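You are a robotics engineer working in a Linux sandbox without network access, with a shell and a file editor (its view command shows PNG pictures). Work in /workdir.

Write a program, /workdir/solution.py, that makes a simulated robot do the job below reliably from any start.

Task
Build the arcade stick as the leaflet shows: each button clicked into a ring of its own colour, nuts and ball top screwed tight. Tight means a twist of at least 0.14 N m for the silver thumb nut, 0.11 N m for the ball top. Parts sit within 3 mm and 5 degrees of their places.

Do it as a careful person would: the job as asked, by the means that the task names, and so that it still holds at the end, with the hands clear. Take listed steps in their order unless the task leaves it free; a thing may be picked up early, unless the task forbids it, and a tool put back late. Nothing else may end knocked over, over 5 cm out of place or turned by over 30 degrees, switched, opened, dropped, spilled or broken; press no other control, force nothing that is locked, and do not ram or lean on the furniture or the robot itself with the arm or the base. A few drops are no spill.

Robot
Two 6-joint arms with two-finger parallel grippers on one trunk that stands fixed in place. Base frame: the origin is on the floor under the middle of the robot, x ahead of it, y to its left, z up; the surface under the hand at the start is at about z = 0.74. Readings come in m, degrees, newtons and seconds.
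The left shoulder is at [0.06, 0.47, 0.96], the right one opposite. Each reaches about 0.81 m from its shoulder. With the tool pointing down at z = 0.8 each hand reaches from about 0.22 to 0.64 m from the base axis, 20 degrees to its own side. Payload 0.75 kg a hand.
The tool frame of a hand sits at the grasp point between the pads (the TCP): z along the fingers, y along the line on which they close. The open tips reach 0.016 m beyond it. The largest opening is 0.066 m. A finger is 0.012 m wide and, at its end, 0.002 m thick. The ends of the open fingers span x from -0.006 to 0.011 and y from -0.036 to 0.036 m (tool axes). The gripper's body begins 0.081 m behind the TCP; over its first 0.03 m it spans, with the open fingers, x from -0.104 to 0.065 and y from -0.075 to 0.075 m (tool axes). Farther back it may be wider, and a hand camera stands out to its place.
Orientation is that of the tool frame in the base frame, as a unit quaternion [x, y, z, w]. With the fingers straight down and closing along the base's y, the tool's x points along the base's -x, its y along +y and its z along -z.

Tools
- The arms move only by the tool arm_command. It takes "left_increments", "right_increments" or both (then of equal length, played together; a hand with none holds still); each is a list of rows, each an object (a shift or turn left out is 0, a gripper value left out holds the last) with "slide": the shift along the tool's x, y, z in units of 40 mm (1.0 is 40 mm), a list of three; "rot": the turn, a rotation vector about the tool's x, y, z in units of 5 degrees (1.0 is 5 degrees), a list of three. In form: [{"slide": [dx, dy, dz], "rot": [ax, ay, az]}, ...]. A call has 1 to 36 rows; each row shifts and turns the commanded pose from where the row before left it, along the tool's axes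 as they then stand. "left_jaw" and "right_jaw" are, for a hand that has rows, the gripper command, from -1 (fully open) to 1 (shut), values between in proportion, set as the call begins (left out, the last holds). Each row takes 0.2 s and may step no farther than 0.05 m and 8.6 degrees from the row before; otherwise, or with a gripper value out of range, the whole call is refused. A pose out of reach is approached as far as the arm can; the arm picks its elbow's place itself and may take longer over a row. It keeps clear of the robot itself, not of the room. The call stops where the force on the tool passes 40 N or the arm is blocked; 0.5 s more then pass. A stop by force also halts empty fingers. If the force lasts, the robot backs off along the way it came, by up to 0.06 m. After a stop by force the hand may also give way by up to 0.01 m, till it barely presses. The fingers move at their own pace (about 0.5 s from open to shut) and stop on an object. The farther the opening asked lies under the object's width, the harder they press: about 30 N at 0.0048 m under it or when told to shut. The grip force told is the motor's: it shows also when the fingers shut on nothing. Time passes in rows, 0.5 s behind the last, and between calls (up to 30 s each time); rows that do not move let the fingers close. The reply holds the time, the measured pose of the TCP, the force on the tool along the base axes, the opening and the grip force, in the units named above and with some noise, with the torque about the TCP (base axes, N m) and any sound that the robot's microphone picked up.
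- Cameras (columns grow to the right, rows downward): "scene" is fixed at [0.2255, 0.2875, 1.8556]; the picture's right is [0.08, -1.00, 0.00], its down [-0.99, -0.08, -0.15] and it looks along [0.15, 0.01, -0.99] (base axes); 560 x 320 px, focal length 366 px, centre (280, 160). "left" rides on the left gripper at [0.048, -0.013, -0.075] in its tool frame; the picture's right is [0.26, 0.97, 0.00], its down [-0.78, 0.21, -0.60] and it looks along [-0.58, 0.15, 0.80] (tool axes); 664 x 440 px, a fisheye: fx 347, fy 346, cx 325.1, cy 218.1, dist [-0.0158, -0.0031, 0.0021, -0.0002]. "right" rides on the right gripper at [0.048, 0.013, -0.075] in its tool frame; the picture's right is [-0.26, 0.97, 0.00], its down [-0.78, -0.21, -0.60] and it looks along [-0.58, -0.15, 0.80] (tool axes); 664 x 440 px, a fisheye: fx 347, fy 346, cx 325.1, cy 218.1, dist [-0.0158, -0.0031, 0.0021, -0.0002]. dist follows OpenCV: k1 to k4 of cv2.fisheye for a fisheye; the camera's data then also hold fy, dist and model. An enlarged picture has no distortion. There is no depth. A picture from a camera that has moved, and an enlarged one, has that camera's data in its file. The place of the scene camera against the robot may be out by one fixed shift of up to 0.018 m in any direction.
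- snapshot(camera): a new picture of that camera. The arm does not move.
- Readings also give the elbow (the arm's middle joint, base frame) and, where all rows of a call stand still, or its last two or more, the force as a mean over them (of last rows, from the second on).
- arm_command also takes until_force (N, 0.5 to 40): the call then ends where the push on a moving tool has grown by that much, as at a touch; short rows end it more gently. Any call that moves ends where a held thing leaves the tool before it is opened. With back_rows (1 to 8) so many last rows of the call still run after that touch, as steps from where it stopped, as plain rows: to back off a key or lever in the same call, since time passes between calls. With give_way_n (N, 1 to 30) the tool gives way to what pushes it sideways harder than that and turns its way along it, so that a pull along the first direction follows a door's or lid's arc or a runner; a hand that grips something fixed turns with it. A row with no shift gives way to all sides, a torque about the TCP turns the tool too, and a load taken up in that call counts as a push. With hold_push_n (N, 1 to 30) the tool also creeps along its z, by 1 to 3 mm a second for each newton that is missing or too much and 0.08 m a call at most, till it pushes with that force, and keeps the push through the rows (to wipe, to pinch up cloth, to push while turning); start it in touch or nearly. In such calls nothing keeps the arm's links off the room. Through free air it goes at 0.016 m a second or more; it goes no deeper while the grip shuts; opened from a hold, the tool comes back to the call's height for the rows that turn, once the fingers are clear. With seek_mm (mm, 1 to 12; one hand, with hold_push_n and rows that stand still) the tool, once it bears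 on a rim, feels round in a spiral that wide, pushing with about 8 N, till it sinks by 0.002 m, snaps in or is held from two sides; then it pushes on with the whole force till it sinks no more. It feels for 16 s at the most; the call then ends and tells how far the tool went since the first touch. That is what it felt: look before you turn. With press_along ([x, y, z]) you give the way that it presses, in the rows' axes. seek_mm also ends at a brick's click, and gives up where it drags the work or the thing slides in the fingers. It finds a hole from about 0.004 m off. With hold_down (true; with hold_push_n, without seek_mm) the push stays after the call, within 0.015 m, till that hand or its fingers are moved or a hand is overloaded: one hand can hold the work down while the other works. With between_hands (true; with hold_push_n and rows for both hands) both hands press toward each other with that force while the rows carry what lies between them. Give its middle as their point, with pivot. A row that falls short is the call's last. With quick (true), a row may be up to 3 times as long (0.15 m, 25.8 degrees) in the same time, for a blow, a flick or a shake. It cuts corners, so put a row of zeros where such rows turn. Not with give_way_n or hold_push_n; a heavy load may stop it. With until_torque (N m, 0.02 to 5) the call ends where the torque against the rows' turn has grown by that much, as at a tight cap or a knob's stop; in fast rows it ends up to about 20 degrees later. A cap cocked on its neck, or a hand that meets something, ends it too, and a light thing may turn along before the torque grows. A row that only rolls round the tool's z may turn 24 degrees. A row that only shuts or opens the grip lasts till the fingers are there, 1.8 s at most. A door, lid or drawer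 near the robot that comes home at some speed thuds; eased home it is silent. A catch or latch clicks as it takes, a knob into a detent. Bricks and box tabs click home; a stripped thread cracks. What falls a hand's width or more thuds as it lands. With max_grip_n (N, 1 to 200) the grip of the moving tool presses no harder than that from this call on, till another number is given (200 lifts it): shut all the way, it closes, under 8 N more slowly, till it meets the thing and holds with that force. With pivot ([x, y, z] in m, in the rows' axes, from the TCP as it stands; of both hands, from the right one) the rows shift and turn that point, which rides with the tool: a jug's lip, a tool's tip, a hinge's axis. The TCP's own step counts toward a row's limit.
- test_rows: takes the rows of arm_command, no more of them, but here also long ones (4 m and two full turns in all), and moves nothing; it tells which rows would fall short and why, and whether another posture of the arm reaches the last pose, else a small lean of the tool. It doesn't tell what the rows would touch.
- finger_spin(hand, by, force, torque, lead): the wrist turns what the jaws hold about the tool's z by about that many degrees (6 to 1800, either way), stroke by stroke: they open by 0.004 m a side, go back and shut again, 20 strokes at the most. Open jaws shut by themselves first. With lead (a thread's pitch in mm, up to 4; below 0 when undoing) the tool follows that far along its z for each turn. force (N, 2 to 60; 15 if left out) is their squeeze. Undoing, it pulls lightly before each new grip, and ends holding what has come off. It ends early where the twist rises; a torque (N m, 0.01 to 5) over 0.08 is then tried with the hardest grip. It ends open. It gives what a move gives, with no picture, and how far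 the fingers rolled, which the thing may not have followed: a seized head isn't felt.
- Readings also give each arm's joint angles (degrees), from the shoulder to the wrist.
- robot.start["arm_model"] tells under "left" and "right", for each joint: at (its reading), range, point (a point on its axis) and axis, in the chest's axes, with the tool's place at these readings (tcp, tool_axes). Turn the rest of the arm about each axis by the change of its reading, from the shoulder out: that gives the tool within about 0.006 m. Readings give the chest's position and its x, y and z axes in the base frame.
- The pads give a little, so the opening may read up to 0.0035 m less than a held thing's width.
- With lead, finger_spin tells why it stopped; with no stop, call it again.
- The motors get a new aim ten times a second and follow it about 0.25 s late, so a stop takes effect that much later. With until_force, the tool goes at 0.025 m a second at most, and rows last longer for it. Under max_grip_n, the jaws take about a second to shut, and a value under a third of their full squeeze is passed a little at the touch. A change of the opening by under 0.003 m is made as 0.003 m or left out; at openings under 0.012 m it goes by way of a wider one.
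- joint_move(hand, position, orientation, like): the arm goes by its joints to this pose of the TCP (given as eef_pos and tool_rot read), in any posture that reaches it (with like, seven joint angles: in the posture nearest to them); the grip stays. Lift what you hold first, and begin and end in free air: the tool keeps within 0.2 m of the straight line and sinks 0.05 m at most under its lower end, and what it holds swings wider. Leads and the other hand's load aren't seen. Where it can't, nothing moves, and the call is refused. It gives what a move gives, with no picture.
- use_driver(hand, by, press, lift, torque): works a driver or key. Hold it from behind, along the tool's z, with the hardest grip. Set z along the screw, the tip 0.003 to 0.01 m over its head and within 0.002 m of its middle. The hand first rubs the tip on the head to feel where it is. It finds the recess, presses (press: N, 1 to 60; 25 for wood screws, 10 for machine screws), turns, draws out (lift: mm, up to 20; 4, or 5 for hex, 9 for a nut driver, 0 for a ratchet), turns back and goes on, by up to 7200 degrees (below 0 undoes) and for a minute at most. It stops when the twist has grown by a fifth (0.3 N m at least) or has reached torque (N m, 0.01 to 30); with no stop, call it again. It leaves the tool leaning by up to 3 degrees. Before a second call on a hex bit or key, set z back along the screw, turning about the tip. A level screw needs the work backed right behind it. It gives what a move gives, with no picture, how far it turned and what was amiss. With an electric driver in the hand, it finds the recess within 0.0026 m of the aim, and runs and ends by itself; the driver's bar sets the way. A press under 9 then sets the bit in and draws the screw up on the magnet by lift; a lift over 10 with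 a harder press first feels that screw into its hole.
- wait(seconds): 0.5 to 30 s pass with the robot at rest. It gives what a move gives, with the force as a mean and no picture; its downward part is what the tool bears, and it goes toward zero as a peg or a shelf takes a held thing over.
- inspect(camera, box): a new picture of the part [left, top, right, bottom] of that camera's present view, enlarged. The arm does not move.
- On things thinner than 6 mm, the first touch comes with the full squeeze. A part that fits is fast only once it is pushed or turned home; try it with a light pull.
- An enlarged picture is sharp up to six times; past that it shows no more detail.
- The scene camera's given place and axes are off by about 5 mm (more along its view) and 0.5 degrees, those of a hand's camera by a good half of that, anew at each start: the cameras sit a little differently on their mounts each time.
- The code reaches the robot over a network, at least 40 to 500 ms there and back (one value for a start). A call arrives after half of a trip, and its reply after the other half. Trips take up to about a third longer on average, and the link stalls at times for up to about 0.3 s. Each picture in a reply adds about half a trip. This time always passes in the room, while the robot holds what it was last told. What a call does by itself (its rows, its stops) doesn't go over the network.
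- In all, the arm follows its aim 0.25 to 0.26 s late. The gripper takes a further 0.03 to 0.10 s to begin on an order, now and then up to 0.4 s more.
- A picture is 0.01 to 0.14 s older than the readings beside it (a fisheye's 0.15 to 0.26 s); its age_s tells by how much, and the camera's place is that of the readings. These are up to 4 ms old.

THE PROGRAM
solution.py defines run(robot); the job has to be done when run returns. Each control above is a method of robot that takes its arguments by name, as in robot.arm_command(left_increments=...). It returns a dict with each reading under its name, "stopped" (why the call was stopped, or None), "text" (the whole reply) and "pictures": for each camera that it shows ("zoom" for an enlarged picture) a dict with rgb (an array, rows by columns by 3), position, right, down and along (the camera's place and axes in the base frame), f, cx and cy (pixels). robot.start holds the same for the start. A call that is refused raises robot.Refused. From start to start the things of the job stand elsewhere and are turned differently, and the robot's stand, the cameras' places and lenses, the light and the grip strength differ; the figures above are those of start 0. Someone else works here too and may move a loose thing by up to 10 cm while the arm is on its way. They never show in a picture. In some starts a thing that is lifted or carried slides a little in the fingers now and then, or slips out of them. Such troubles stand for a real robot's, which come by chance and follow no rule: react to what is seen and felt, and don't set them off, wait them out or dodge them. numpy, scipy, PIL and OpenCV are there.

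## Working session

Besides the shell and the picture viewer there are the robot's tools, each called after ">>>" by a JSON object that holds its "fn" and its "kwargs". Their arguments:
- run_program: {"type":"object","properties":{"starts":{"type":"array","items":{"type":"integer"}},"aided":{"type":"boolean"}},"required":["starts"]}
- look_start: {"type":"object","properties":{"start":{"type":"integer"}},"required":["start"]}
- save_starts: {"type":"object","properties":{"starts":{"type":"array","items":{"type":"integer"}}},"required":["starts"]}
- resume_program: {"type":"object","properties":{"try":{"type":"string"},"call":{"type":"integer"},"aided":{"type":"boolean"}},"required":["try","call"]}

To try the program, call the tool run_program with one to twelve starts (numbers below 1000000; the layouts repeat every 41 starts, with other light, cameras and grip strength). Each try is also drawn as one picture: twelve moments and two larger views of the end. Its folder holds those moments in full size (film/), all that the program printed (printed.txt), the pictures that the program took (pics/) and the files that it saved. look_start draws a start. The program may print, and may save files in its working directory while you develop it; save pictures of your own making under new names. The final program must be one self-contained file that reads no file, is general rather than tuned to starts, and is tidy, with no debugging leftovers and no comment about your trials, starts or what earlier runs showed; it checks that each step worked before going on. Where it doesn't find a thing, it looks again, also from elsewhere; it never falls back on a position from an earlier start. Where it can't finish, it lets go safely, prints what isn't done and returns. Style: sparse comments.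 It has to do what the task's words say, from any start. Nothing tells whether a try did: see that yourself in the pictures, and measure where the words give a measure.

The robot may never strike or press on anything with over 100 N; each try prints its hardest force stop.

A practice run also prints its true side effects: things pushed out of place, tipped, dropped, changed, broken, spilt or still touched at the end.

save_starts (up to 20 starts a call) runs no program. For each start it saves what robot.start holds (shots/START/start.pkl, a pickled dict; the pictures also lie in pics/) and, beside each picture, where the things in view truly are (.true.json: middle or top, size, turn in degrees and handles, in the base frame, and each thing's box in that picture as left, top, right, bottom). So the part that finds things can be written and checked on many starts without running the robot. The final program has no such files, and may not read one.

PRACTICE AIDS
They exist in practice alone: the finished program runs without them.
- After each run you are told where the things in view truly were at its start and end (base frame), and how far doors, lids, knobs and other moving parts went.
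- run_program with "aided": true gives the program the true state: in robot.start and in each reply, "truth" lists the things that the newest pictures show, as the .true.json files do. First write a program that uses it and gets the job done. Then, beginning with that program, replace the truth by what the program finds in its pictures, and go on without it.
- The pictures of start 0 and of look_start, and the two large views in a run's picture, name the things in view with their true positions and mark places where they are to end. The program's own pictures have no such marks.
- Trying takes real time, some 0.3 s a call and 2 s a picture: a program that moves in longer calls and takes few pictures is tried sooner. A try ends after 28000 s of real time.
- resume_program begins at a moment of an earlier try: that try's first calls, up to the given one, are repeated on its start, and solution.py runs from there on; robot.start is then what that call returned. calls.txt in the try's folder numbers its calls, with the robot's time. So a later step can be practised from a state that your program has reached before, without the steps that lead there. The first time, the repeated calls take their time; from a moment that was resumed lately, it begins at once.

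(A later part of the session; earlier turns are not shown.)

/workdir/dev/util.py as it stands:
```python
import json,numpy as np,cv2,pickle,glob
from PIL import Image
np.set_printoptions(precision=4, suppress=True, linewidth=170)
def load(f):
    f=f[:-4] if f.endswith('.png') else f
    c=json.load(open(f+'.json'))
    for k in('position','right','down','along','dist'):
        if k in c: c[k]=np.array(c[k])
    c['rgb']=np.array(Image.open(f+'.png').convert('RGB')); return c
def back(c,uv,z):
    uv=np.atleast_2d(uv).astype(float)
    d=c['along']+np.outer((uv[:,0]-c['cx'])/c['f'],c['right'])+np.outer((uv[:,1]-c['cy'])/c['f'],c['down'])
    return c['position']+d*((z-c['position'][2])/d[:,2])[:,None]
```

```bash
cd /workdir; cat src/e_arm.py
```

```text
# ---------------------------------------------------------------- the arms

WRIST = np.array([0, 0, 0, 1, 1, 1])


class Trouble(Exception):
    """A step that did not work out."""


class Arm:
    """Moves one arm in true coordinates, making up for the droop and the friction of its joints."""

    DROOP = np.array([0, 0.17, 0.13, 0.1, 0.3, 0]) * DEG
    FRICTION = np.array([0.1, 0.06, 0.3, 0.11, 0.1, 0.12]) * DEG
    LOAD_FRICTION = np.array([0, 0.08, 0, 0, 0, 0]) * DEG
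    OPEN = 0.066

    def __init__(self, robot, hand):
        self.robot, self.hand = robot, hand
        self.chain = Chain(robot.start, hand)
        self.lens = robot.start["pictures"][hand]
        self.geometry = Geometry(self.chain, inv(tool_frame(robot.start, hand)) @ camera_frame(self.lens))
        self.parked = False
        self.held = self.grip = self.pressed = None
        self.slack, self.borne = np.zeros(6), 0.0
        self.note(robot.start)

    def note(self, reply):
        self.reply, self.stopped = reply, reply.get("stopped")
        self.q = self.chain.read(reply)
        self.width = reply[self.hand + "_gripper_width"]
        self.lift = reply[self.hand + "_wrist_force"][2]
        self.twist = -float(tool_frame(reply, self.hand)[:3, 2] @ reply[self.hand + "_ft_torque"])
        self.heard = reply.get("heard") or ""

    @property
    def load(self):
        return self.held.kind.mass if self.held else 0.0

    @property
    def T(self):
        return self.geometry.tool(self.q, self.load)

    def joints(self, T):
        q = self.geometry.joints(T, self.load)
        if q is None:
            raise Trouble("a pose is out of reach")
        return q

    def spare_reach(self, T):
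        wrist = T[..., :3, 3] - self.chain.hand * T[..., :3, 2]
        span = norm(self.chain.upper) + self.chain.fore
        return span - np.linalg.norm(wrist - apply(self.geometry.base, self.chain.shoulder), axis=-1)

    def within_reach(self, T):
        """T, drawn toward the shoulder as far as it has to be."""
        inward = unit((self.chain.shoulder - T[:3, 3]) * [1, 1, 0])
        return frame(T[:3, 3] + 1.3 * max(0.0, 0.004 - self.spare_reach(T)) * inward, T[:3, :3])

    def motors(self, q, load):
        return q - self.DROOP * self.chain.gravity(q, load)

    def play(self, q):
        return self.FRICTION + self.LOAD_FRICTION * np.abs(self.chain.gravity(q, self.load))

    def lose_track(self):
        self.slack, self.pressed, self.borne = np.zeros(6), None, self.load

    def send(self, rows, opening=None, **options):
        if opening is not None:
            options[self.hand + "_jaw"] = float(np.clip(1 - 2 * opening / self.OPEN, -1, 1))
        for first in range(0, len(rows), 36):
            self.note(self.robot.arm_command(**{self.hand + "_increments": rows[first:first + 36]}, **options))
            if self.stopped:
                self.lose_track()
                return False
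        return True

    def follow(self, way, rest=0, push=None, ease=False, **options):
        """Sends a row for each of the joint readings on the way; False if the call was stopped.

        With a `push` in newtons the way's end stays the aim, reached or not, and the hand bears down that much
        more. With `ease` the joints end in the middle of their play."""
        motors = self.motors(self.q if self.pressed is None else self.pressed, self.borne)
        rows, aim = [], self.chain.forward(motors + self.play(motors) * self.slack)
        limit = 2.9 if options.get("quick") else 0.97
        loads = np.linspace(self.borne, self.load - (push or 0) / 9.81, len(way) + 1)[1:]
        for q, load in zip(way, loads if push else np.full(len(way), self.load)):
            motors, before = self.motors(q, load), motors
            self.slack = np.clip(self.slack + (motors - before) / (0.03 * DEG), -1, 1) * (not ease)
            step = gap(self.chain.forward(motors + self.play(motors) * self.slack), aim)
            parts = int(max(norm(step[:3]) / 0.05, norm(step[3:]) / (8.6 * DEG)) / limit) + 1
            for _ in range(parts):
                R, aim = aim[:3, :3], nudged(aim, step / parts)
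                rows.append({"slide": (step[:3] @ R / parts / 0.04).tolist(),
                             "rot": (step[3:] @ R / parts / (5 * DEG)).tolist()})
        self.pressed, self.borne, self.parked = None if push is None else way[-1], loads[-1], False
        return self.send(rows + [{"slide": [0, 0, 0]}] * rest, **options)

    def way(self, poses, stride=0.02, turn=8 * DEG, q=None):
        """Joint readings from here through the poses, with a soft start and a halt at each."""
        way, q = [], self.q if q is None else q
        for T in poses:
            goal = self.joints(T)
            step = gap(self.chain.forward(goal), self.chain.forward(q))
            size = max(norm(step[:3]) / stride, norm(step[3:]) / turn, abs(goal[5] - q[5]) / turn)
            shares = np.r_[0.4, np.ones(int(size)), 0.4].cumsum() if size > 0.4 else np.ones(1)
            way += self.chain.between(q, goal, shares / shares[-1])[:-1] + [goal] * (1 + (size > 1))
            q = goal
        return way

    def go(self, *poses, stride=0.02, **options):
        if not self.follow(self.way(poses, stride), **options):
            raise Trouble(f"the {self.hand} arm was stopped: {self.stopped}")

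    def set_fingers(self, opening, **options):
        self.send([{"slide": [0, 0, 0]}] * 3, opening, **options)

    def slopes(self, point):
        """How a point on the tool shifts and how the tool turns about the vertical with each joint."""
        return self.chain.jacobian(self.geometry.true_joints(self.q, self.load), point)[[0, 1, 2, 5]]

    def fine_step(self, point, miss):
        """The change of the shoulder's pitch and of the wrist that makes up for a small miss."""
        step, joints = np.zeros(6), [1, 3, 4, 5]
        step[joints] = np.linalg.solve(self.slopes(point)[:, joints], miss[[0, 1, 2, 5]])
        return step * (np.abs(step) > 0.08 * DEG)

    def settle(self, T, ride, across, along, radius=0.0):
        """Brings a frame that rides with the tool to T; the last bit is left to the joints that stick least."""
        for _ in range(6):
            now = self.T @ ride
            miss = gap(T, now)
            if abs(miss[2]) > 0.008 or norm(miss[:2]) > 0.004 or norm(miss[3:5]) * max(radius, 0.07) > 0.002:
                self.go(T @ inv(ride), stride=0.012)
            elif abs(miss[2]) > along:
                self.follow([self.q + self.fine_step(now[:3, 3], miss)])
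            elif norm(miss[:2]) + abs(miss[5]) * radius > across:
                self.follow([self.q + 0.85 * self.fine_step(now[:3, 3], miss * [1, 1, 0, 0, 0, 1]) * WRIST])
            else:
                return True
        return False

    def line_up(self, T, ride, across, radius):
        """Sets the wrist so that the shoulder alone can lower a frame to T; by how much it will miss."""
        for left in range(4, -1, -1):
            now = self.T @ ride
            miss, drop = gap(T, now), self.slopes(now[:3, 3])[:, 1]
            rest = miss[[0, 1, 2, 5]] - drop * miss[2] / drop[2]
            if not left or norm(rest[:2]) + abs(rest[3]) * radius < across:
                return -rest[:2]
            self.follow([self.q + 0.85 * self.fine_step(now[:3, 3], miss) * WRIST])

    def shoulder_step(self, height):
        return np.eye(6)[1] * height / self.slopes(self.T[:3, 3])[2, 1]

    def dip(self, depth):
        """Lowers the aim by the shoulder alone."""
        start, step = self.q if self.pressed is None else self.pressed, self.shoulder_step(-depth)
        return self.follow([start + step / 2, start + step], 0, 0)

    def rise(self, height):
        """Stops pressing and lifts the tool by the shoulder alone."""
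        start = self.q if self.pressed is None else np.where(np.arange(6) == 1, self.q, self.pressed)
        return self.follow([start + self.shoulder_step(height)])

    def press(self, T, push, stride=0.004):
        """Goes to T or as near as it can get, and bears down."""
        way = self.way([T], stride, q=self.pressed)
        return self.follow(way + way[-1:] * int(1 + push / 8), 1, push)

    def relax(self):
        self.follow([self.q], ease=True)

    def picture(self, point=None, size=0.0):
        """A view from the hand's camera: all of it, or an enlarged square round a point."""
        camera = self.T @ self.geometry.mount
        if point is None:
            view = View(self.robot.snapshot(camera=self.hand)["pictures"][self.hand], camera)
        else:
            box = View(self.lens, camera).box_round(point, size)
            view = View(self.robot.inspect(camera=self.hand, box=box)["pictures"]["zoom"], camera)
        view.posture = self.q, self.load
        return view
```

```bash
cd /workdir; cat src/f_bench.py src/g_find.py
```

```text
# ---------------------------------------------------------------- the bench

class Part:
    """A part as last seen; once it is built in, `seat` is its place in the case's axes."""

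    def __init__(self, kind, T, colour=None):
        self.kind, self.T, self.colour, self.seat = kind, T, colour, None

    @property
    def middle(self):
        return apply(self.T, self.kind.height / 2 * UP)


class Terrain:
    """Heights over the bench, with every solid grown sideways by a margin."""

    CELL, CORNER, SIZE = 0.002, np.array([-0.2, -1.1]), (650, 1100)

    def __init__(self, solids, ground, margin):
        heights = np.full(self.SIZE, ground, np.float32)
        for corners in sorted(solids, key=lambda corners: corners[:, 2].max()):
            outline = cv2.convexHull(self.cells(corners)[:, ::-1].copy())
            cv2.fillConvexPoly(heights, outline, max(ground, float(corners[:, 2].max())))
        span = 2 * round(margin / self.CELL) + 1
        self.heights = cv2.dilate(heights, cv2.getStructuringElement(cv2.MORPH_ELLIPSE, (span, span)))

    def cells(self, points):
        return np.round((points[..., :2] - self.CORNER) / self.CELL).astype(np.int32)

    def clearance(self, points):
        i, j = np.clip(self.cells(points), 0, np.array(self.SIZE) - 1).T
        return float((points[:, 2] - self.heights[i, j]).min())


class Bench:
    """Both arms, their calibration, the things around them, and safe ways between those."""

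    TABLE = 0.745
    # The side wall, the back wall and the leaflet's stand, in the case's axes.
    KEEP_OUT = [grid((-1, 1), (0.625, 1.5), [1]), grid((0.59, 1), (-1.5, 1.5), [1])] + [
        grid((0.23 + 0.6 * z, 0.6), (-0.3, 0.14), [z + 0.025]) for z in np.arange(0, 0.3, 0.025)]

    def __init__(self, robot):
        self.robot = robot
        self.arms = [Arm(robot, hand) for hand in HANDS]
        self.calibration = Calibration(arm.geometry for arm in self.arms)
        self.case = None
        self.parts = []

    @property
    def ground(self):
        return self.case.T[2, 3] - 0.002 if self.case else self.TABLE

    def things(self, without=None):
        held = [arm.held for arm in self.arms]
        things = [(part.kind.shape, part.T) for part in self.parts if part is not without and part not in held]
        return things + ([(CASE, self.case.T)] if self.case and without is not self.case else [])

    def terrain(self, margin, without=None, ground=None):
        solids = [apply(T, solid.corners) for shape, T in self.things(without) for solid in shape.solids]
        solids += [apply(self.case.T, corners) for corners in self.KEEP_OUT] if self.case else []
        return Terrain(solids, ground or self.ground, margin)

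    def travel(self, arm, T, opening=None, headroom=0.012):
        """Up as far as needed, across, and down to T."""
        for other in self.arms:
            if other is not arm and not other.parked and T is not None:
                self.travel(other, None)
        home = frame([0.26, arm.chain.shoulder[1] * (0.95 if arm.hand == "left" else 0.8), 1.0], DOWN)
        goal, start = home if T is None else T, arm.T
        body = hand_points(max(arm.width, opening or 0))
        if arm.held:
            body = np.vstack([body, apply(arm.grip, arm.held.kind.shape.samples[:, :3])])
        terrain = self.terrain(headroom)
        floor = min(start[2, 3], goal[2, 3]) if self.case else 1.0
        for via, height in itertools.product(([], [home]), floor + np.arange(0, 0.3, 0.012)):
            poses = [arm.within_reach(lifted(P, max(0.0, height - P[2, 3]))) for P in (start, *via, goal)]
            if any(arm.geometry.joints(P) is None for P in poses[1:]):
                continue
            if arm.geometry.joints(poses[0]) is None:
                poses = poses[1:]
            across = arm.way(poses[1:], 0.012, 6 * DEG, arm.joints(poses[0])) or [arm.joints(poses[0])]
            if all(terrain.clearance(apply(arm.geometry.tool(q), body)) > headroom for q in across):
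                break
        else:
            raise Trouble("no free way")
        ends = [P for P, near in ((poses[0], start), (poses[-1], goal)) if norm(gap(P, near)) > 0.001]
        poses = [P for P in poses if any(P is end for end in ends) or not (P is poses[0] or P is poses[-1])] + [goal]
        heavy = arm.load > 0.15
        stride, turn = (0.02, 8 * DEG) if heavy else (0.03, 14 * DEG) if arm.held else (0.05, 18 * DEG)
        if not arm.follow(arm.way(poses, stride, turn), 1, opening=opening, quick=not heavy):
            raise Trouble(f"the {arm.hand} arm was stopped on its way: {arm.stopped}")
        arm.parked = T is None

    def viewpoints(self, arm, point, distance):
        """Poses from which the camera sees a point between the fingers, with the sight line's lean and the joints."""
        sight = DOWN @ unit([-0.45, -0.12 * arm.chain.side, 0.88])
        terrain, body = self.terrain(0.04), hand_points(arm.OPEN)[::3]
        outward = unit((point - arm.chain.shoulder) * [1, 1, 0])
        leans = [(0, 0)] + list(itertools.product((15, 30, 45, 60), (0, -45, 45, -100, 100, 180)))
        for (lean, side), turn in itertools.product(np.array(leans) * DEG, np.arange(0, 360, 20) * DEG):
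            along = np.sin(lean) * rot_z(side) @ outward - np.cos(lean) * UP
            R = swing(-UP, along) @ rot_z(turn) @ swing(sight, -UP) @ DOWN
            T = frame(point - along * distance / np.cos(lean) ** 0.7 - R @ arm.geometry.mount[:3, 3], R)
            if R[2, 2] < -0.6 and T[0, 3] > 0.22 and arm.chain.side * T[1, 3] < 0.1:
                q = arm.geometry.joints(T, spare=0.015)
                if q is not None and abs(q[3]) < 55 * DEG and terrain.clearance(apply(T, body)) > 0.04:
                    yield T, lean, q

    def look_at(self, arm, point, distance):
        """Takes the camera to a near view of a point from well above."""
        options = list(self.viewpoints(arm, point, distance))
        if not options:
            raise Trouble("no view of a place")
        self.travel(arm, min(options, key=lambda o: 4 * o[1] + np.abs(o[2] - arm.q).max())[0], arm.OPEN)

    def cover(self, arm, view, without=None):
        """Brings a view up to date with the calibration and with what may hide a thing in it."""
        tool = arm.geometry.tool(*view.posture)
        view.T, view.blockers = tool @ arm.geometry.mount, [(fingers(arm.width, 0.7), tool)] + self.things(without)
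        if arm.held and arm.held is not without:
            view.blockers.append((arm.held.kind.shape, tool @ arm.grip))
        return view

    @staticmethod
    def seek(view, shape, guess, span, turns=(0,), grain=0.002):
        """The best fit of a shape within `span` of a guess."""
        extent = np.abs(shape.samples[:, :2]).max()
        plan = Plan(view, guess[:3, 3] + UP * shape.samples[:, 2].mean(), span + 1.3 * extent, grain)
        poses = [frame(guess[:3, 3], rot_z(turn) @ guess[:3, :3]) for turn in turns]
        doubt = spread(0.02, 0.02, 0.015, 4 * DEG, 4 * DEG, 6 * DEG)
        return best_fit(view, shape, plan.best_places(shape, poses, span) or [guess], doubt, 4 * grain, 0.6, 20)

    def sight(self, arm, view):
        """Fits the case in a view and improves the calibration by it."""
        self.cover(arm, view, self.case)
        doubt = self.calibration.doubt(arm.geometry, view.posture, self.case.T[:3, 3], self.case)
        span = 3 * np.sqrt(np.trace(doubt[:3, :3])) + 0.2 * np.sqrt(doubt[5, 5])
        if span > 0.015:
            fit = self.seek(view, CASE, self.case.T, min(span + 0.01, 0.08), np.arange(-9, 10, 3) * DEG)
        else:
            fit = best_fit(view, CASE, [self.case.T], 4 * doubt, max(span / 2, 0.002), 0.6)
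        trace('sight', arm.hand, 'span %.0f' % (span * 1e3), fit, self.case.T, view, CASE)
        good = fit.score > 0.42 and fit.count > 200
        if good:
            self.calibration.add(arm.geometry, view, fit, self.case)
        return good

    def track_case(self, arm, view, T, doubt):
        """Where a near view shows the case, given where it is expected, and the doubt that is left."""
        panel = next((part for part in self.parts if part.kind is PANEL and part.seat is not None), None)
        shape = LID if panel else CASE
        fit = best_fit(self.cover(arm, view, panel or self.case), shape, [T], doubt, 0.004, 0.55)
        if fit.count > 60 and fit.score < 0.42:
            fit = max(fit, self.seek(view, shape, T, 0.015, np.arange(-4, 5, 2) * DEG), key=lambda fit: fit.score)
        trace('track', arm.hand, '', fit, T, view, shape)
        if fit.count < 60 or fit.score < 0.42:
            return T, doubt
        self.case.T = frame([*fit.T[:2, 3], self.case.T[2, 3]], rot_z(yaw_of(fit.T)))
        for part in self.parts:
            part.T = part.T if part.seat is None else self.case.T @ part.seat
        return fit.T, np.linalg.inv(np.linalg.inv(doubt) + fit.information) + 2 * Calibration.FLOOR

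    def sight_fingers(self, arm):
        view = arm.picture()
        fit = fit_shape(view, fingers(arm.width), arm.T, spread(*[4 * MM] * 3, *[0.3 * DEG] * 3), 0.005)
        trace('fingers', arm.hand, '', fit, arm.T)
        if fit.score > 0.6:
            self.calibration.add(arm.geometry, view, fit)
        return self.cover(arm, view)

    def find_case(self):
        arm = self.arms[0]
        for y, height in ((0.22, 0.42), (0.1, 0.36), (0.33, 0.36), (0.0, 0.42)):
            middle = np.array([0.44, y, self.TABLE])
            self.look_at(arm, middle, height)
            view = self.sight_fingers(arm)
            rough = self.seek(view, CASE, frame(middle), 0.25, np.arange(-12, 13, 4) * DEG, 0.003)
            trace('rough', '', '', rough, frame(middle), view, CASE)
            view = self.cover(arm, arm.picture(rough.T[:3, 3], 0.36))
            fit = self.seek(view, CASE, rough.T, 0.02, np.arange(-4, 5, 2) * DEG)
            trace('case', '', '', fit, frame(middle), view, CASE)
            if fit.score > 0.5 and fit.count > 250:
                level = frame([*fit.T[:2, 3], self.TABLE], rot_z(yaw_of(fit.T)))
                self.case = Landmark(level, spread(0.05, 0.05, 0.01, 0.05 * DEG, 0.05 * DEG, 10 * DEG))
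                self.calibration.add(arm.geometry, view, fit, self.case)
                return
        raise Trouble("the case was not found")

    def calibrate(self, arm):
        """Looks at the case from the poses that tell the most about the arm's errors."""
        sighted, tried = 0, []
        for _ in range(14):
            middle = self.case.T[:3, 3] + 0.02 * UP
            options = [o for distance in (0.26, 0.36) for o in self.viewpoints(arm, middle, distance)
                       if all(np.abs(o[2] - q).max() > 12 * DEG for q in tried)]

            def worth(option):
                doubt = self.calibration.doubt(arm.geometry, (option[2], 0.0), middle, self.case)
                news = np.linalg.slogdet(doubt)[1] if sighted else 0.0
                return news - 3 * option[1] - 0.3 * np.abs(option[2] - arm.q).max() + 3 * abs(option[0][1, 0])

            T, _, q = max(options, key=worth)
            tried.append(q)
            self.travel(arm, T, arm.OPEN)
            if sighted < 2:
                self.sight_fingers(arm)
            sighted += self.sight(arm, arm.picture(middle, 0.3))
            if sighted == 7:
                return
        raise Trouble(f"the {arm.hand} arm could not be calibrated")


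# ---------------------------------------------------------------- finding the parts

class Finder(Bench):
    """Finds the loose parts and measures where they are."""

    def locate(self, arm, part, span=0.012):
        """Measures a part anew from where the camera stands."""
        kind = part.kind
        view = self.cover(arm, arm.picture(part.middle, 2 * (max(kind.radius, kind.height / 2) + span)), part)
        turns = (0,) if kind.round else np.arange(-6, 7, 3) * DEG
        plan = Plan(view, part.middle, kind.radius + span + kind.height, max(0.0005, kind.radius / 60))
        poses = [frame(part.T[:3, 3], rot_z(turn) @ part.T[:3, :3]) for turn in turns]
        slant = 0.5 * DEG if tilt_of(part.T) < 3 * DEG else 5 * DEG
        doubt = spread(0.004, 0.004, 0.002, slant, slant, 5 * DEG)
        fit = best_fit(view, kind.shape, plan.best_places(kind.shape, poses, span) or [part.T], doubt, 0.0025, 0.55)
        trace('locate', kind.name, '', fit, part.T, view, kind.shape)
        if fit.score < 0.33:
            raise Trouble(f"the {kind.name} is not where it was")
        part.T = fit.T
```

```bash
cd /workdir; cat src/h_handle.py; cat dev/t_1.py; cat dev/build.sh
```

```text
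# ---------------------------------------------------------------- taking and setting down

PITCHES = np.arange(-130, 131, 10) * DEG
PLAY = (0.006, 0.0035)


def backed(T, distance):
    return T @ frame([0, 0, -distance])


class Handler(Finder):
    """Takes parts up, hands them on over the mat where one arm cannot do the whole way, and seats them."""

    def easiest(self, arm, kind, pose, grasp, terrains, rise=0.0):
        """Of the turns in which a part looks alike, the one that a grasp suits best: cost, pose and opening."""
        poses = pose @ kind.turns
        tools = poses @ grasp
        above = tools + frame(rise * UP) - np.eye(4)
        spare = np.minimum(np.minimum(arm.spare_reach(tools), arm.spare_reach(above)), arm.spare_reach(backed(tools, 0.02)))
        outward = unit((pose[:3, 3] - arm.chain.shoulder) * [1, 1, 0])
        lean, roll = np.arccos(np.clip(-tools[:, 2, 2], -1, 1)), np.arccos(np.clip(-tools[:, :3, 0] @ outward, -1, 1))
        costs = lean / (12 * DEG) + np.maximum(0.03 - spare, 0) / 0.012 + (roll / (130 * DEG)) ** 4
        best = np.inf, None, None
        for k in np.argsort(costs):
            if costs[k] >= best[0] or spare[k] < 0.005 or lean[k] > 60 * DEG:
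                continue
            for penalty, (play, terrain) in enumerate(itertools.product(PLAY[kind is BUTTON:], terrains)):
                opening = min(kind.width + 2 * play, arm.OPEN)
                body = hand_points(opening)
                if costs[k] + penalty < best[0] and all(
                        terrain.clearance(apply(T, body)) > 0 for T in (tools[k], backed(tools[k], 0.025))):
                    q = arm.geometry.joints(tools[k], spare=0.005)
                    if q is not None and abs(q[3]) < 75 * DEG and abs(q[5]) < 165 * DEG:
                        best = costs[k] + penalty, poses[k], opening
                    break
        return best

    def terrains(self, part):
        ground = min(self.ground, apply(part.T, part.kind.corners)[:, 2].min())
        return [self.terrain(margin, part, ground) for margin in (0.006, 0.002)]

    def costs(self, kind, pose, terrains, rise=0.0):
        """What each arm and each lean of its tool would cost for a part in a pose."""
        table = np.full((2, len(PITCHES)), np.inf)
        for (a, arm), (p, pitch) in itertools.product(enumerate(self.arms), enumerate(PITCHES)):
            if abs(pitch) < tilt_of(pose) + 56 * DEG:
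                table[a, p] = self.easiest(arm, kind, pose, kind.grasp(pitch), terrains, rise)[0]
        return table.ravel()

    def resting_places(self, part):
        """Free spots on the mat, for the part standing and, if it has fallen over, also lying."""
        terrain = self.terrain(part.kind.radius + 0.02, part)
        spots = apply(self.case.T, grid(np.arange(-0.15, 0.16, 0.05), np.arange(-0.38, 0.39, 0.04), [0]))
        spots = [p for p in spots if terrain.clearance(p[None]) > -0.002 and p[0] > 0.24]
        spots.sort(key=lambda p: norm(p[:2] - [0.3, 0]))
        turns = (0,) if part.kind.round else np.arange(0, 180, 45) * DEG
        places = [frame(p, rot_z(turn)) for p in spots[:60 // len(turns)] for turn in turns]
        if part.kind.round and tilt_of(part.T) > 45 * DEG:
            for arm in self.arms:
                p = min(spots, key=lambda p: abs(norm((p - arm.chain.shoulder)[:2]) - 0.38) + 0.3 * norm(p - part.middle))
                for turn in np.arange(0, 360, 45) * DEG:
                    R = rot_z(turn) @ rot_y(90 * DEG)
                    places.append(frame(p + part.kind.radius * UP - R[:, 2] * part.kind.height / 2, R))
        return places

    def next_move(self, part, goal, rise, fussy=1.0):
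        """The arm, its lean and the place for the first move on the easiest route to the goal."""
        terrains, relay = self.terrains(part), 3.0
        start, end = self.costs(part.kind, part.T, terrains), fussy * self.costs(part.kind, goal, terrains, rise)
        places, tables, rest = [goal], [end], np.zeros(1)
        if (start + end).min() > start.min() + end.min() + relay or not np.isfinite(start + end).any():
            places += self.resting_places(part)
            tables = np.array([end] + [self.costs(part.kind, place, terrains) for place in places[1:]])
            moves = (tables[:, None] + tables[None]).min(-1) + relay
            rest = np.r_[0, np.full(len(places) - 1, np.inf)]
            for _ in range(3):
                rest = np.minimum(rest, (moves + rest).min(1))
        total = start + np.array(tables) + rest[:, None]
        place, a, p = np.unravel_index(total.argmin(), (len(places), 2, len(PITCHES)))
        if not np.isfinite(total.min()):
            raise Trouble(f"the {part.kind.name} cannot be brought to its place")
        trace('route', part.kind.name, HANDS[a], round(PITCHES[p] / DEG), places[place][:3, 3], 'relay' * bool(place), total.min())
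        return self.arms[a], PITCHES[p], places[place]

    def take(self, arm, part, pitch):
        kind, grasp = part.kind, part.kind.grasp(pitch)
        for attempt in range(3):
            _, pose, opening = self.easiest(arm, kind, part.T, grasp, self.terrains(part))
            if pose is None:
                raise Trouble(f"no grasp for the {kind.name}")
            tool = pose @ grasp
            top = apply(part.T, kind.corners)[:, 2].max() if kind is not LEVER else part.middle[2]
            hover = arm.within_reach(backed(tool, (top + 0.034 - tool[2, 3]) / -tool[2, 2]))
            miss = gap(hover, arm.T)
            if attempt and norm(miss[:3]) < 0.012 and norm(miss[3:]) < 20 * DEG:
                break
            part.T = pose
            self.travel(arm, hover, arm.OPEN)
            self.locate(arm, part)
        arm.go(hover, opening=opening)
        pads = frame(kind.pad)
        arm.settle(backed(tool, 0.008) @ pads, pads, 0.0015, 0.003)
        arm.settle(tool @ pads, pads, 0.001, 0.0015)
        trace('grasp', gap(arm.T, tool), 'opening', opening)
        arm.set_fingers(0.0)
        trace('width', arm.width)
        if not -0.005 < arm.width - kind.width < 0.002:
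            self.let_go(arm, opening)
            raise Trouble(f"the fingers missed the {kind.name}")
        arm.grip = inv(arm.T) @ pose
        arm.grip[1, 3] -= apply(arm.grip, kind.touch)[1]
        arm.held = part
        arm.go(arm.within_reach(lifted(arm.T, 0.02)), stride=0.008)
        self.check_grip(arm, arm.picture())

    def check_grip(self, arm, view):
        """Measures how the part sits between the fingers."""
        part, R = arm.held, block_diag(arm.T[:3, :3], arm.T[:3, :3])
        if arm.width < part.kind.width - 0.006:
            raise Trouble(f"the {part.kind.name} slipped out")
        del self.cover(arm, view, part).blockers[1:]
        doubt = R @ spread(0.002, 0.0005, 0.002, 1.5 * DEG, 4 * DEG, 1.5 * DEG) @ R.T
        fit = best_fit(view, part.kind.shape, [arm.T @ arm.grip], doubt, 0.003, 0.55)
        trace('grip', part.kind.name, '', fit, arm.T @ arm.grip, view, part.kind.shape)
        if fit.score > 0.35:
            arm.grip = inv(arm.T) @ fit.T

    def let_go(self, arm, opening):
        """Opens the fingers a little, draws back till there is room, and opens them wide."""
        if arm.held:
            arm.held.T = arm.T @ arm.grip
        arm.held = None
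        arm.relax()
        arm.set_fingers(opening)
        terrain, clear = self.terrain(0.004), arm.within_reach(backed(arm.T, 0.025))
        while terrain.clearance(apply(clear, hand_points(arm.OPEN))) < 0.008 and clear[2, 3] < arm.T[2, 3] + 0.1:
            clear = arm.within_reach(lifted(clear, 0.01))
        arm.go(arm.within_reach(backed(arm.T, 0.025)), clear, stride=0.012)
        arm.set_fingers(arm.OPEN)

    def carry(self, arm, place, rise):
        """Carries the held part to `rise` over a place; the place, turned to suit, and the opening for letting go."""
        part = arm.held
        _, pose, opening = self.easiest(arm, part.kind, place, inv(arm.grip), self.terrains(part), rise)
        if pose is None:
            raise Trouble(f"the {part.kind.name} sits badly in the hand")
        self.travel(arm, arm.within_reach(lifted(pose, rise) @ inv(arm.grip)))
        return pose, opening

    def set_down(self, arm, place):
        pose, opening = self.carry(arm, place, 0.015)
        self.check_grip(arm, arm.picture())
        arm.settle(lifted(pose, 0.003), arm.grip, 0.003, 0.002)
        arm.press(pose @ inv(arm.grip), 2)
        self.let_go(arm, opening)

    def fetch(self, part, goal, rise, fussy=1.0):
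        """Takes a part into the hand that can bring it to its goal."""
        for _ in range(5):
            arm, pitch, place = self.next_move(part, goal, rise, fussy)
            self.take(arm, part, pitch)
            if place is goal:
                return arm
            self.set_down(arm, place)
        raise Trouble(f"the {part.kind.name} did not get near its place")

    def offer(self, arm, seat, entry, pose):
        """Lowers the part to just over its guide, steered by what the camera sees of both; where it has to go."""
        case, doubt = self.case.T, spread(1.5 * MM, 1.5 * MM, 1.2 * MM, 0.2 * DEG, 0.2 * DEG, 0.4 * DEG)
        turn = inv(case @ seat)[:3, :3] @ pose[:3, :3]
        for height in (0.014, 0.006, None):
            view = arm.picture()
            self.check_grip(arm, view)
            case, doubt = self.track_case(arm, view, case, doubt)
            pose = case @ seat @ frame(R=turn)
            if height and (arm.T @ arm.grip)[2, 3] > pose[2, 3] + entry + height + 0.003:
                arm.go(lifted(pose, entry + height) @ inv(arm.grip), stride=0.012)
        if not arm.settle(lifted(pose, entry + 0.006), arm.grip, 0.004, 0.0035, arm.held.kind.reach):
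            raise Trouble(f"the {arm.held.kind.name} could not be lined up")
        return pose

    def sink(self, arm, pose, level, free):
        """Lowers the part, down to a level by the shoulder alone, till it bears on something; its height then."""
        aim = None
        for _ in range(14):
            height = (arm.T @ arm.grip)[2, 3] - pose[2, 3]
            trace('   sink', gap(arm.T @ arm.grip, pose), arm.lift - free)
            if arm.pressed is not None and arm.lift - free > 4.5 or arm.stopped or height < -0.004:
                break
            if aim is None and height > level - 0.0025:
                arm.dip(height - level + 0.0035)
            else:
                aim = (height if aim is None else aim) - np.clip(height + 0.002, 0.003, 0.006)
                arm.follow(arm.way([lifted(pose, aim) @ inv(arm.grip)], 0.004, q=arm.pressed), 0, 0)
        return height

    def insert(self, arm, pose, entry, catch, home):
        """Taps round the likeliest spots till the part goes into its guide and sinks to less than `home` over its seat."""
        spots = grid(*[np.arange(-4.5, 4.6, 0.3) * MM] * 2)
        apart = np.linalg.norm(spots[:, None] - spots, axis=-1)
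        prior = np.exp(-0.5 * (np.linalg.norm(spots, axis=1) / 0.0008) ** 2) + 0.03 * (np.linalg.norm(spots, axis=1) < 0.003)
        belief, level, centre, free = prior, entry, np.zeros(2), arm.lift
        for _ in range(16):
            aim = centre + spots[np.argmax(1 / (1 + (apart / catch) ** 4) @ belief)]
            target = nudged(pose, np.r_[aim, 0, 0, 0, 0])
            landing = aim + arm.line_up(lifted(target, level), arm.grip, 0.45 * catch, arm.held.kind.reach)
            trace('tap', aim * 1e3, landing * 1e3)
            height = self.sink(arm, target, level, free)
            if height < home:
                return target
            if height < level - 0.004:
                belief, centre, catch = prior, aim, 0.0008
            else:
                belief = belief * (1 - 0.9 / (1 + (np.linalg.norm(centre + spots - landing, axis=1) / catch) ** 4))
            level = height + 0.0005
            for _ in range(4):
                height = (arm.T @ arm.grip)[2, 3] - pose[2, 3]
                if height < level + 0.0015:
                    arm.rise(level + 0.004 - height)
        raise Trouble(f"the {arm.held.kind.name} did not go in")
def test(robot):
    b=Handler(robot); L,R=b.arms
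    b.find_case(); b.calibrate(L)
    PP=np.array([t['centre'] for t in robot.start['truth'] if t['name']=='button panel'][0]); PC=PP+[.035,-.300,0]; PC[2]=.750
    shift=b.case.T[:3,3]-PC; trace('case',gap(b.case.T,frame(PC)))
    b.parts=true_parts(robot.start['truth'],shift)
    b.calibrate(R); trace('case',gap(b.case.T,frame(PC))); shift=b.case.T[:3,3]-PC
    def refresh():
        robot.snapshot(camera='scene'); fitted=[p for p in b.parts if p.seat is not None]
        b.parts=fitted+[p for p in true_parts(robot.truth,shift) if abs(apply(inv(b.case.T),p.middle)[:2]/[.08,.13]).max()>1]
    def get(kind,seat,entry,rise,catch,home,colour=None,fussy=1):
        for k in range(3):
            try:
                refresh(); goal=b.case.T@seat
                part=min((p for p in b.parts if p.kind is kind and p.seat is None and p.tilt<5 and p.colour==colour),key=lambda p:norm(p.middle-goal[:3,3]))
                arm=b.fetch(part,goal,rise*MM,fussy); break
            except Trouble as e:
                trace('trouble',e)
                if L.held or R.held or k==2: raise
        pose,opening=b.carry(arm,goal,rise*MM)
        pose=b.offer(arm,seat,entry*MM,pose)
        pose=b.insert(arm,pose,entry*MM,catch*MM,home*MM)
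        if kind is BUTTON:
            arm.press(pose@inv(arm.grip),22); trace('pressed',gap(arm.T@arm.grip,pose),arm.lift)
        return arm,part,pose,opening,seat
    def done(arm,part,pose,opening,seat):
        b.let_go(arm,opening)
        try: b.locate(arm,part)
        except Trouble as e: trace('trouble',e)
        trace('placed',gap(part.T,pose)); part.T=pose; part.seat=seat
    at=lambda xy,z,yaw=0:frame(np.array([*xy,z])*MM,rot_z(yaw*DEG))
    for kind,seat,*a in((BOARD,at(BOARD_SEAT,7.7,90),7.3,55,1.1,3.5),(WEIGHT,at(WEIGHT_SEAT,FLOOR,90),6,58,1.6,2.8),(LEVER,at(SHAFT,FLOOR),12,58,1.8,5),(PANEL,at((0,0),RIM),16,58,1.1,5)):
        done(*get(kind,seat,*a))
    def roll(arm,angle,**k):
        n=int(abs(angle)/(22*DEG))+1
        return arm.follow([arm.q+np.eye(6)[5]*arm.chain.side*angle*(i+1)/n for i in range(n)],quick=True,**k)
    def spin(arm,pose,mode):
        total=0; tight=0
        for stroke in range(12):
            room=160*DEG-arm.chain.side*arm.q[5]
            if mode:
                q=arm.q[5]; roll(arm,room,until_torque=.06); total+=abs(arm.q[5]-q); trace('stroke',total/DEG,arm.twist,arm.lift,gap(arm.T@arm.grip,pose))
                if arm.stopped:
                    for k in range(8):
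                        arm.pressed=arm.q if arm.pressed is None else arm.pressed; arm.follow([arm.pressed+np.eye(6)[5]*arm.chain.side*3*DEG],push=0); trace('  step',arm.q[5]/DEG,arm.twist)
                        if arm.twist>.25: break
                    return
            else:
                while 160*DEG-arm.chain.side*arm.q[5]>8*DEG:
                    step=(4 if tight else 12 if stroke>3 else 60)*DEG; q=arm.q[5]; start=arm.q if arm.pressed is None else arm.pressed
                    step=min(step,160*DEG-arm.chain.side*arm.q[5]); n=int(step/(22*DEG))+1
                    arm.follow([start+np.eye(6)[5]*arm.chain.side*step*(i+1)/n for i in range(n)],push=0,quick=True); total+=abs(arm.q[5]-q)
                    if abs(arm.twist)>.07 or tight: tight+=1; trace('  turn',total/DEG,arm.twist,(arm.pressed[5]-arm.q[5])/DEG)
                    if tight>22 or arm.heard: return
                trace('stroke',total/DEG,arm.twist,arm.lift,gap(arm.T@arm.grip,pose))
            arm.relax(); arm.set_fingers(.033); roll(arm,-160*DEG-arm.chain.side*arm.q[5])
            arm.settle(frame(pose[:3,3]+(.005-.006)*UP,arm.T[:3,:3]),frame([0,0,.016]),.0012,.0018); arm.set_fingers(0); 
    for xy,mode in((STUDS[0],0),(STUDS[2],1)):
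        x=get(NUT,at(xy,PANEL_TOP+6),6,20,1.6,3,fussy=3)
        spin(x[0],x[2],mode); done(*x[:4],at(xy,PANEL_TOP))
    for k,colour in((0,'red'),):
        done(*get(BUTTON,at(RINGS[k],PANEL_TOP-20.4),20.4,34,2.5,10,colour))
    done(*get(WASHER,at(SHAFT,PANEL_TOP+5),38,51,1.8,3))
    done(*get(SLEEVE,at(SHAFT,PANEL_TOP+3),40,54,1.8,4))
    b.travel(L,None); robot.snapshot(camera='scene')
#!/bin/bash
# build.sh [test file]: concatenates src (and a dev test) into solution.py
cd /workdir; cat src/[a-y]_*.py > solution.py
if [ -n "$1" ]; then cat dev/logged.py "$1" >> solution.py; else cat src/z_*.py >> solution.py; fi
python3 -m py_compile solution.py && wc -l solution.py
```

```bash
cd /workdir; cat dev/logged.py; cat dev/core.py; cat dev/mock.py; cat dev/show.py; cat dev/py; ls runs | tr '\n' ' '
```

```text
import pickle, time, traceback
np.set_printoptions(precision=4, suppress=True, linewidth=170)
_U=np.array([1e3,1e3,1e3,57.296,57.296,57.296])
def trace(*a):
    """dev only: logs a line; a Fit is shown against the pose after it, and drawn if a view and a shape follow"""
    out=[]; a=list(a)
    while a:
        x=a.pop(0)
        if isinstance(x,Fit):
            T0=a.pop(0); out.append('%.2f/%d %s'%(x.score,x.count,(gap(x.T,T0)*_U).round(1)))
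            if a and isinstance(a[0],View):
                v,sh=a.pop(0),a.pop(0); out.append('pic%d'%LOG.pics)
                LOG.fits.append(dict(tag=out[0],call=LOG.pics,T=x.T,T0=T0,cam=v.T,score=x.score,uv=visible_edges(v,sh,x.T)[1].astype('f4'),posture=v.posture,what=str(out[1]),**({'tool':v.blockers[0][1]} if v.blockers else {})))
        elif isinstance(x,np.ndarray) and x.shape==(6,): out.append(str((x*_U).round(1)))
        elif isinstance(x,float): out.append('%.4g'%x)
        elif x!='' if isinstance(x,str) else True: out.append(str(x))
    print('%4d %4.0fs'%(len(LOG.log),LOG.time),*out)
class Logged:
    def __init__(s,robot):
        s.robot=robot; s.start=robot.start; s.Refused=robot.Refused; s.log=[]; s.extra={}; s.fits=[]; s.time=0; s.pics=0; s.truth=robot.start.get('truth')
    def __getattr__(s,name):
        def call(**k):
            r=getattr(s.robot,name)(**k)
            s.log.append((name,k,{a:b for a,b in r.items() if a not in('pictures',)},{c:{a:b for a,b in p.items() if a!='rgb'} for c,p in r.get('pictures',{}).items()}))
            s.text=r['text']; s.time=r.get('time',s.time); s.truth=r.get('truth',s.truth)
            if r.get('pictures'): s.pics=len(s.log)
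            odd={a:b for a,b in r.items() if b and not a.startswith(('left_','right_','chest','left joints','right joints')) and a not in('pictures','text','time','truth','arm_model')}
            if odd: trace('   >',name,odd)
            return r
        return call
    def save(s):
        pickle.dump(s.log,open('log.pkl','wb')); pickle.dump(s.extra,open('extra.pkl','wb')); pickle.dump(s.start,open('start.pkl','wb')); pickle.dump(s.fits,open('fits.pkl','wb'))
def run(robot):
    import sys
    r=Logged(robot); t=time.time(); out=sys.stdout; sys.stdout=open('log.txt','w',buffering=1); r.say=lambda *a:print(*a,file=out)
    globals()['LOG']=r
    try: test(r)
    except Exception: print(traceback.format_exc()); r.say(traceback.format_exc()[-300:])
    finally: sys.stdout=out; r.save(); print('real %.0f s, sim %.0f s'%(time.time()-t,r.time))
KINDS={'steel weight':WEIGHT,'encoder board':BOARD,'lever unit':LEVER,'button panel':PANEL,'dust washer':WASHER,'shaft sleeve':SLEEVE,'silver thumb nut':NUT,'arcade button':BUTTON,'ball top':BALL}
def true_parts(truth,shift=np.zeros(3)):
    out=[]
    for t in truth:
        k=next((v for n,v in KINDS.items() if n in t['name']),None)
        if k is None: continue
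        yaw=(t['yaw']+90*(k is PANEL))*DEG
        p=Part(k,frame(np.array(t['centre'])-k.height/2*UP+shift,rot_z(0 if k.round else yaw)),t['name'].split()[0] if k is BUTTON else None); p.tilt=t['tilt']; out.append(p)
    return out
import glob as _g
for _f in sorted(_g.glob('/workdir/src/[a-y]_*.py')):
    exec(compile(open(_f).read(),_f,'exec'))
def trace(*a): pass
import sys; sys.path.insert(0,'/workdir/dev')
from util import *
from mont import mont
def camT(c): return frame(c['position'],Rotation.from_matrix(np.c_[c['right'],c['down'],c['along']]).as_matrix())
def draw(view,items,k=1,gamma=0.7):
    im=(255*(view.rgb/255.)**gamma).astype('u1'); im=cv2.resize(im,None,fx=k,fy=k,interpolation=cv2.INTER_CUBIC)
    for i,(sh,T) in enumerate(items):
        _,uv,_,_=visible_edges(view,sh,T)
        for u in uv: cv2.circle(im,tuple(np.round(((u+0.5)*k-0.5)*16).astype(int)),14,[(255,0,255),(0,255,255),(255,255,0)][i%3],-1,cv2.LINE_AA,4)
    return im
def shots(run):
    """(file, hand, picture, last readings) for each picture of an old-style log"""
    L=pickle.load(open(f'/workdir/runs/{run}/log.pkl','rb'))
    F=[f for f in sorted(glob.glob(f'/workdir/runs/{run}/pics/*.png')) if '/000_' not in f]; out=[]
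    for n,k,r,p in L:
        if 'left_eef_pos' in r: last=r
        if n in('inspect','snapshot'): f=F[len(out)]; out.append((f,k['camera'],load(f),last))
    return out
def toolT(r,h): return frame(r[h+'_eef_pos'],Rotation.from_quat(r[h+'_tool_rot']).as_matrix())
U=np.array([1e3,1e3,1e3,57.296,57.296,57.296])
class Replay:
    """Arms for a logged run; view(i) gives picture i under the present calibration."""
    def __init__(s,run):
        s.S=shots(run); f=f'/workdir/runs/{run}/start.pkl'
        import os
        s.start=pickle.load(open(f if os.path.exists(f) else f'/workdir/shots/{run.split("start")[1]}/start.pkl','rb'))
        s.arms={h:Arm(s,h) for h in HANDS}; s.cal=Calibration([a.geometry for a in s.arms.values()])
    def snapshot(s,camera): return {'pictures':{camera:s.pic}}
    def view(s,i):
        f,h,s.pic,r=s.S[i]; a=s.arms[h]; a.note(r); v=a.picture(); v.arm=a; v.file=f; return v
def tri(obs):
    A=np.zeros((3,3)); b=np.zeros(3)
    for v,uv in obs: d=v.rays(np.array(uv,float)-0.5); P=np.eye(3)-np.outer(d,d); A+=P; b+=P@v.eye
    X=np.linalg.solve(A,b); return X,max(norm(np.cross(X-v.eye,v.rays(np.array(uv,float)-0.5))) for v,uv in obs)*1e3
_cache={}
def runlog(run):
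    if run not in _cache:
        d=_g.glob('/workdir/runs/'+run)[0]; L=pickle.load(open(d+'/log.pkl','rb'))
        F=sorted((f for f in _g.glob(d+'/pics/*.png') if '/000_' not in f),key=lambda f:int(f.split('/')[-1].split('_')[0]))
        _cache[run]=L,dict(zip([i+1 for i,x in enumerate(L) if x[3]],F)),pickle.load(open(d+'/fits.pkl','rb'))
    return _cache[run]
def fitview(run,x):
    """the view of a traced fit, with the fingers as blockers"""
    L,F,_=runlog(run); c=x['call']; hand=L[c-1][1]['camera']; v=View(load(F[c]),x['cam'])
    v.width=next(r[hand+'_gripper_width'] for _,_,r,_ in L[c-1::-1] if hand+'_gripper_width' in r); v.hand=hand; v.posture=x['posture']
    if 'tool' in x: v.tool=x['tool']; v.blockers=[(fingers(v.width,.7),v.tool)]
    return v
def resid(view,shape,T,k=1.5,reach=4):
    """edge samples coloured: green found, red off (drawn with their offset x5), blue no contrast"""
    im=cv2.resize((255*(view.rgb/255.)**.7).astype('u1'),None,fx=k,fy=k,interpolation=cv2.INTER_CUBIC)
    _,uv,n,pol=visible_edges(view,shape,T); off,con=view.edges_across(uv,n,reach,pol)
    j=(np.clip((con-.06)/.35,0,1)/(1+(off/1.5)**2)**2).argmax(1); o=off[np.arange(len(j)),j]; c=con[np.arange(len(j)),j]
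    P=lambda u:tuple(np.round(((u+.5)*k-.5)*16).astype(int))
    for u,m,a,b in zip(uv,n,o,c):
        col=(0,90,255) if b<.12 else (0,255,0) if abs(a)<.5 else (255,0,0)
        cv2.circle(im,P(u),20,col,-1,cv2.LINE_AA,4)
        if b>=.12: cv2.line(im,P(u),P(u+5*a*m),col,1,cv2.LINE_AA,4)
    return im
"""Kinematic stand-in for the robot with blind fits, to catch slips in the code before a real try."""
import sys,pickle,numpy as np,os
from scipy.spatial.transform import Rotation
exec(compile(open('/workdir/solution.py').read(),'solution.py','exec'))
class Mock:
    Refused=RuntimeError
    def __init__(s,n):
        s.start=pickle.load(open(f'/workdir/runs/011_start{n}/start.pkl','rb')); s.T={h:tool_frame(s.start,h) for h in HANDS}; s.M={h:inv(s.T[h])@camera_frame(s.start['pictures'][h]) for h in HANDS}; s.t=0; s.w={h:.066 for h in HANDS}
    def reply(s):
        r={k:v for k,v in s.start.items() if k not in('pictures','arm_model')}; r.update(stopped=None,text='',time=s.t)
        for h in HANDS: r[h+'_eef_pos']=s.T[h][:3,3].tolist(); r[h+'_tool_rot']=Rotation.from_matrix(s.T[h][:3,:3]).as_quat().tolist(); r[h+'_gripper_width']=s.w[h]; r[h+'_joint angles']=np.insert(Chain(s.start,h).inverse(s.T[h])/DEG,2,0).tolist()
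        return r
    def arm_command(s,**k):
        s.t+=.6
        for h in HANDS:
            if h+'_jaw' in k: s.w[h]=(1-k[h+'_jaw'])*.033 or WIDTH[0]
            for w in k.get(h+'_increments',[]): s.T[h]=s.T[h]@frame(np.array(w.get('slide',[0,0,0]))*.04,rot(np.array(w.get('rot',[0,0,0]))*5*DEG)); s.t+=.2
        return s.reply()
    def snapshot(s,camera,key=None):
        p=dict(s.start['pictures'][camera])
        if camera in HANDS: C=s.T[camera]@s.M[camera]; p.update(position=C[:3,3],right=C[:3,0],down=C[:3,1],along=C[:3,2])
        return {'pictures':{key or camera:p},'text':''}
    def inspect(s,camera,box): return s.snapshot(camera,'zoom')
    def __getattr__(s,n): return lambda **k: s.reply()
m=Mock(int(sys.argv[1])); WIDTH=[.02]
PC=np.array([t['centre'] for t in m.start['truth'] if t['name']=='button panel'][0])+[.035,-.3,-.022]
def fit_shape(view,shape,T,cov,reach,prior=None): return Fit(T,np.diag([1e8]*3+[1e6]*3),.9,300)
def best_fit(view,shape,starts,*a): return fit_shape(view,shape,starts[0],0,0)
Plan.best_places=lambda s,shape,poses,span,count=3:[frame(PC) if shape is CASE else poses[len(poses)//2]]
_take=Handler.take
def take(s,arm,part,pitch): WIDTH[0]=part.kind.width-.001; return _take(s,arm,part,pitch)
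Handler.take=take
Handler.sink=lambda s,arm,pose,level,free:(arm.go(pose@inv(arm.grip)),0.)[1]
Arm.LOAD_FRICTION=Arm.LOAD_FRICTION*0; Arm.FRICTION=Arm.FRICTION*1e-3; Arm.DROOP=Arm.DROOP*0
os.chdir('/tmp'); run(m)
"""show.py RUN call[:tag] ... : pictures of a run with the fits drawn -> pics/v.png"""
import sys,pickle,glob,cv2,numpy as np,os,argparse
sys.path.insert(0,'/workdir/dev'); from mont import mont
a=argparse.ArgumentParser(); a.add_argument('run'); a.add_argument('calls',nargs='+'); a.add_argument('-c',type=int,default=3); a.add_argument('-s',type=int,default=520); a.add_argument('-n',action='store_true'); a=a.parse_args()
os.system('rm -f /workdir/pics/v.png'); ims=[]; run=a.run
for c in a.calls:
    if '/' in c: run,c=c.split('/')
    d=glob.glob('/workdir/runs/'+run)[0]; F=pickle.load(open(d+'/fits.pkl','rb')); c=int(c)
    L=pickle.load(open(d+'/log.pkl','rb')); f=sorted((f for f in glob.glob(d+'/pics/*.png') if '/000_' not in f),key=lambda f:int(f.split('/')[-1].split('_')[0]))[sum(bool(x[3]) for x in L[:c])-1]; im=cv2.imread(f)[...,::-1]; im=(255*(im/255.)**.75).astype('u1'); im=cv2.resize(im,None,fx=2,fy=2,interpolation=cv2.INTER_CUBIC)
    for i,x in enumerate([x for x in F if x['call']==c and not a.n]):
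        for u in x['uv']: cv2.circle(im,tuple(np.round(((u+.5)*2-.5)*16).astype(int)),28,[(255,0,255),(0,255,255),(255,255,0)][i%3],-1,cv2.LINE_AA,4)
    cv2.putText(im,str(c),(8,40),0,1.4,(255,255,0),3); ims.append(im)
mont(ims,'/workdir/pics/v.png',a.c,a.s)
#!/bin/bash
rm -f /workdir/pics/v.png; cd /workdir/dev; (echo "from core import *"; cat) > /workdir/dev/_tmp.py; python3 _tmp.py 2>&1 | cut -c1-${W:-170} | tail -${N:-60}
002_start1 003_start0 004_start0 005_start0 006_start0 007_start0 007_start3 007_start9 008_start0 008_start4 008_start8 008_start9 009_start0 009_start9 010_start0 011_start1 011_start12 011_start13 011_start14 011_start18 011_start19 011_start2 011_start5 011_start6 011_start8 012_start0 012_start1 012_start8 013_start8 014_start0 014_start1 014_start7 015_start1 015_start7 
```

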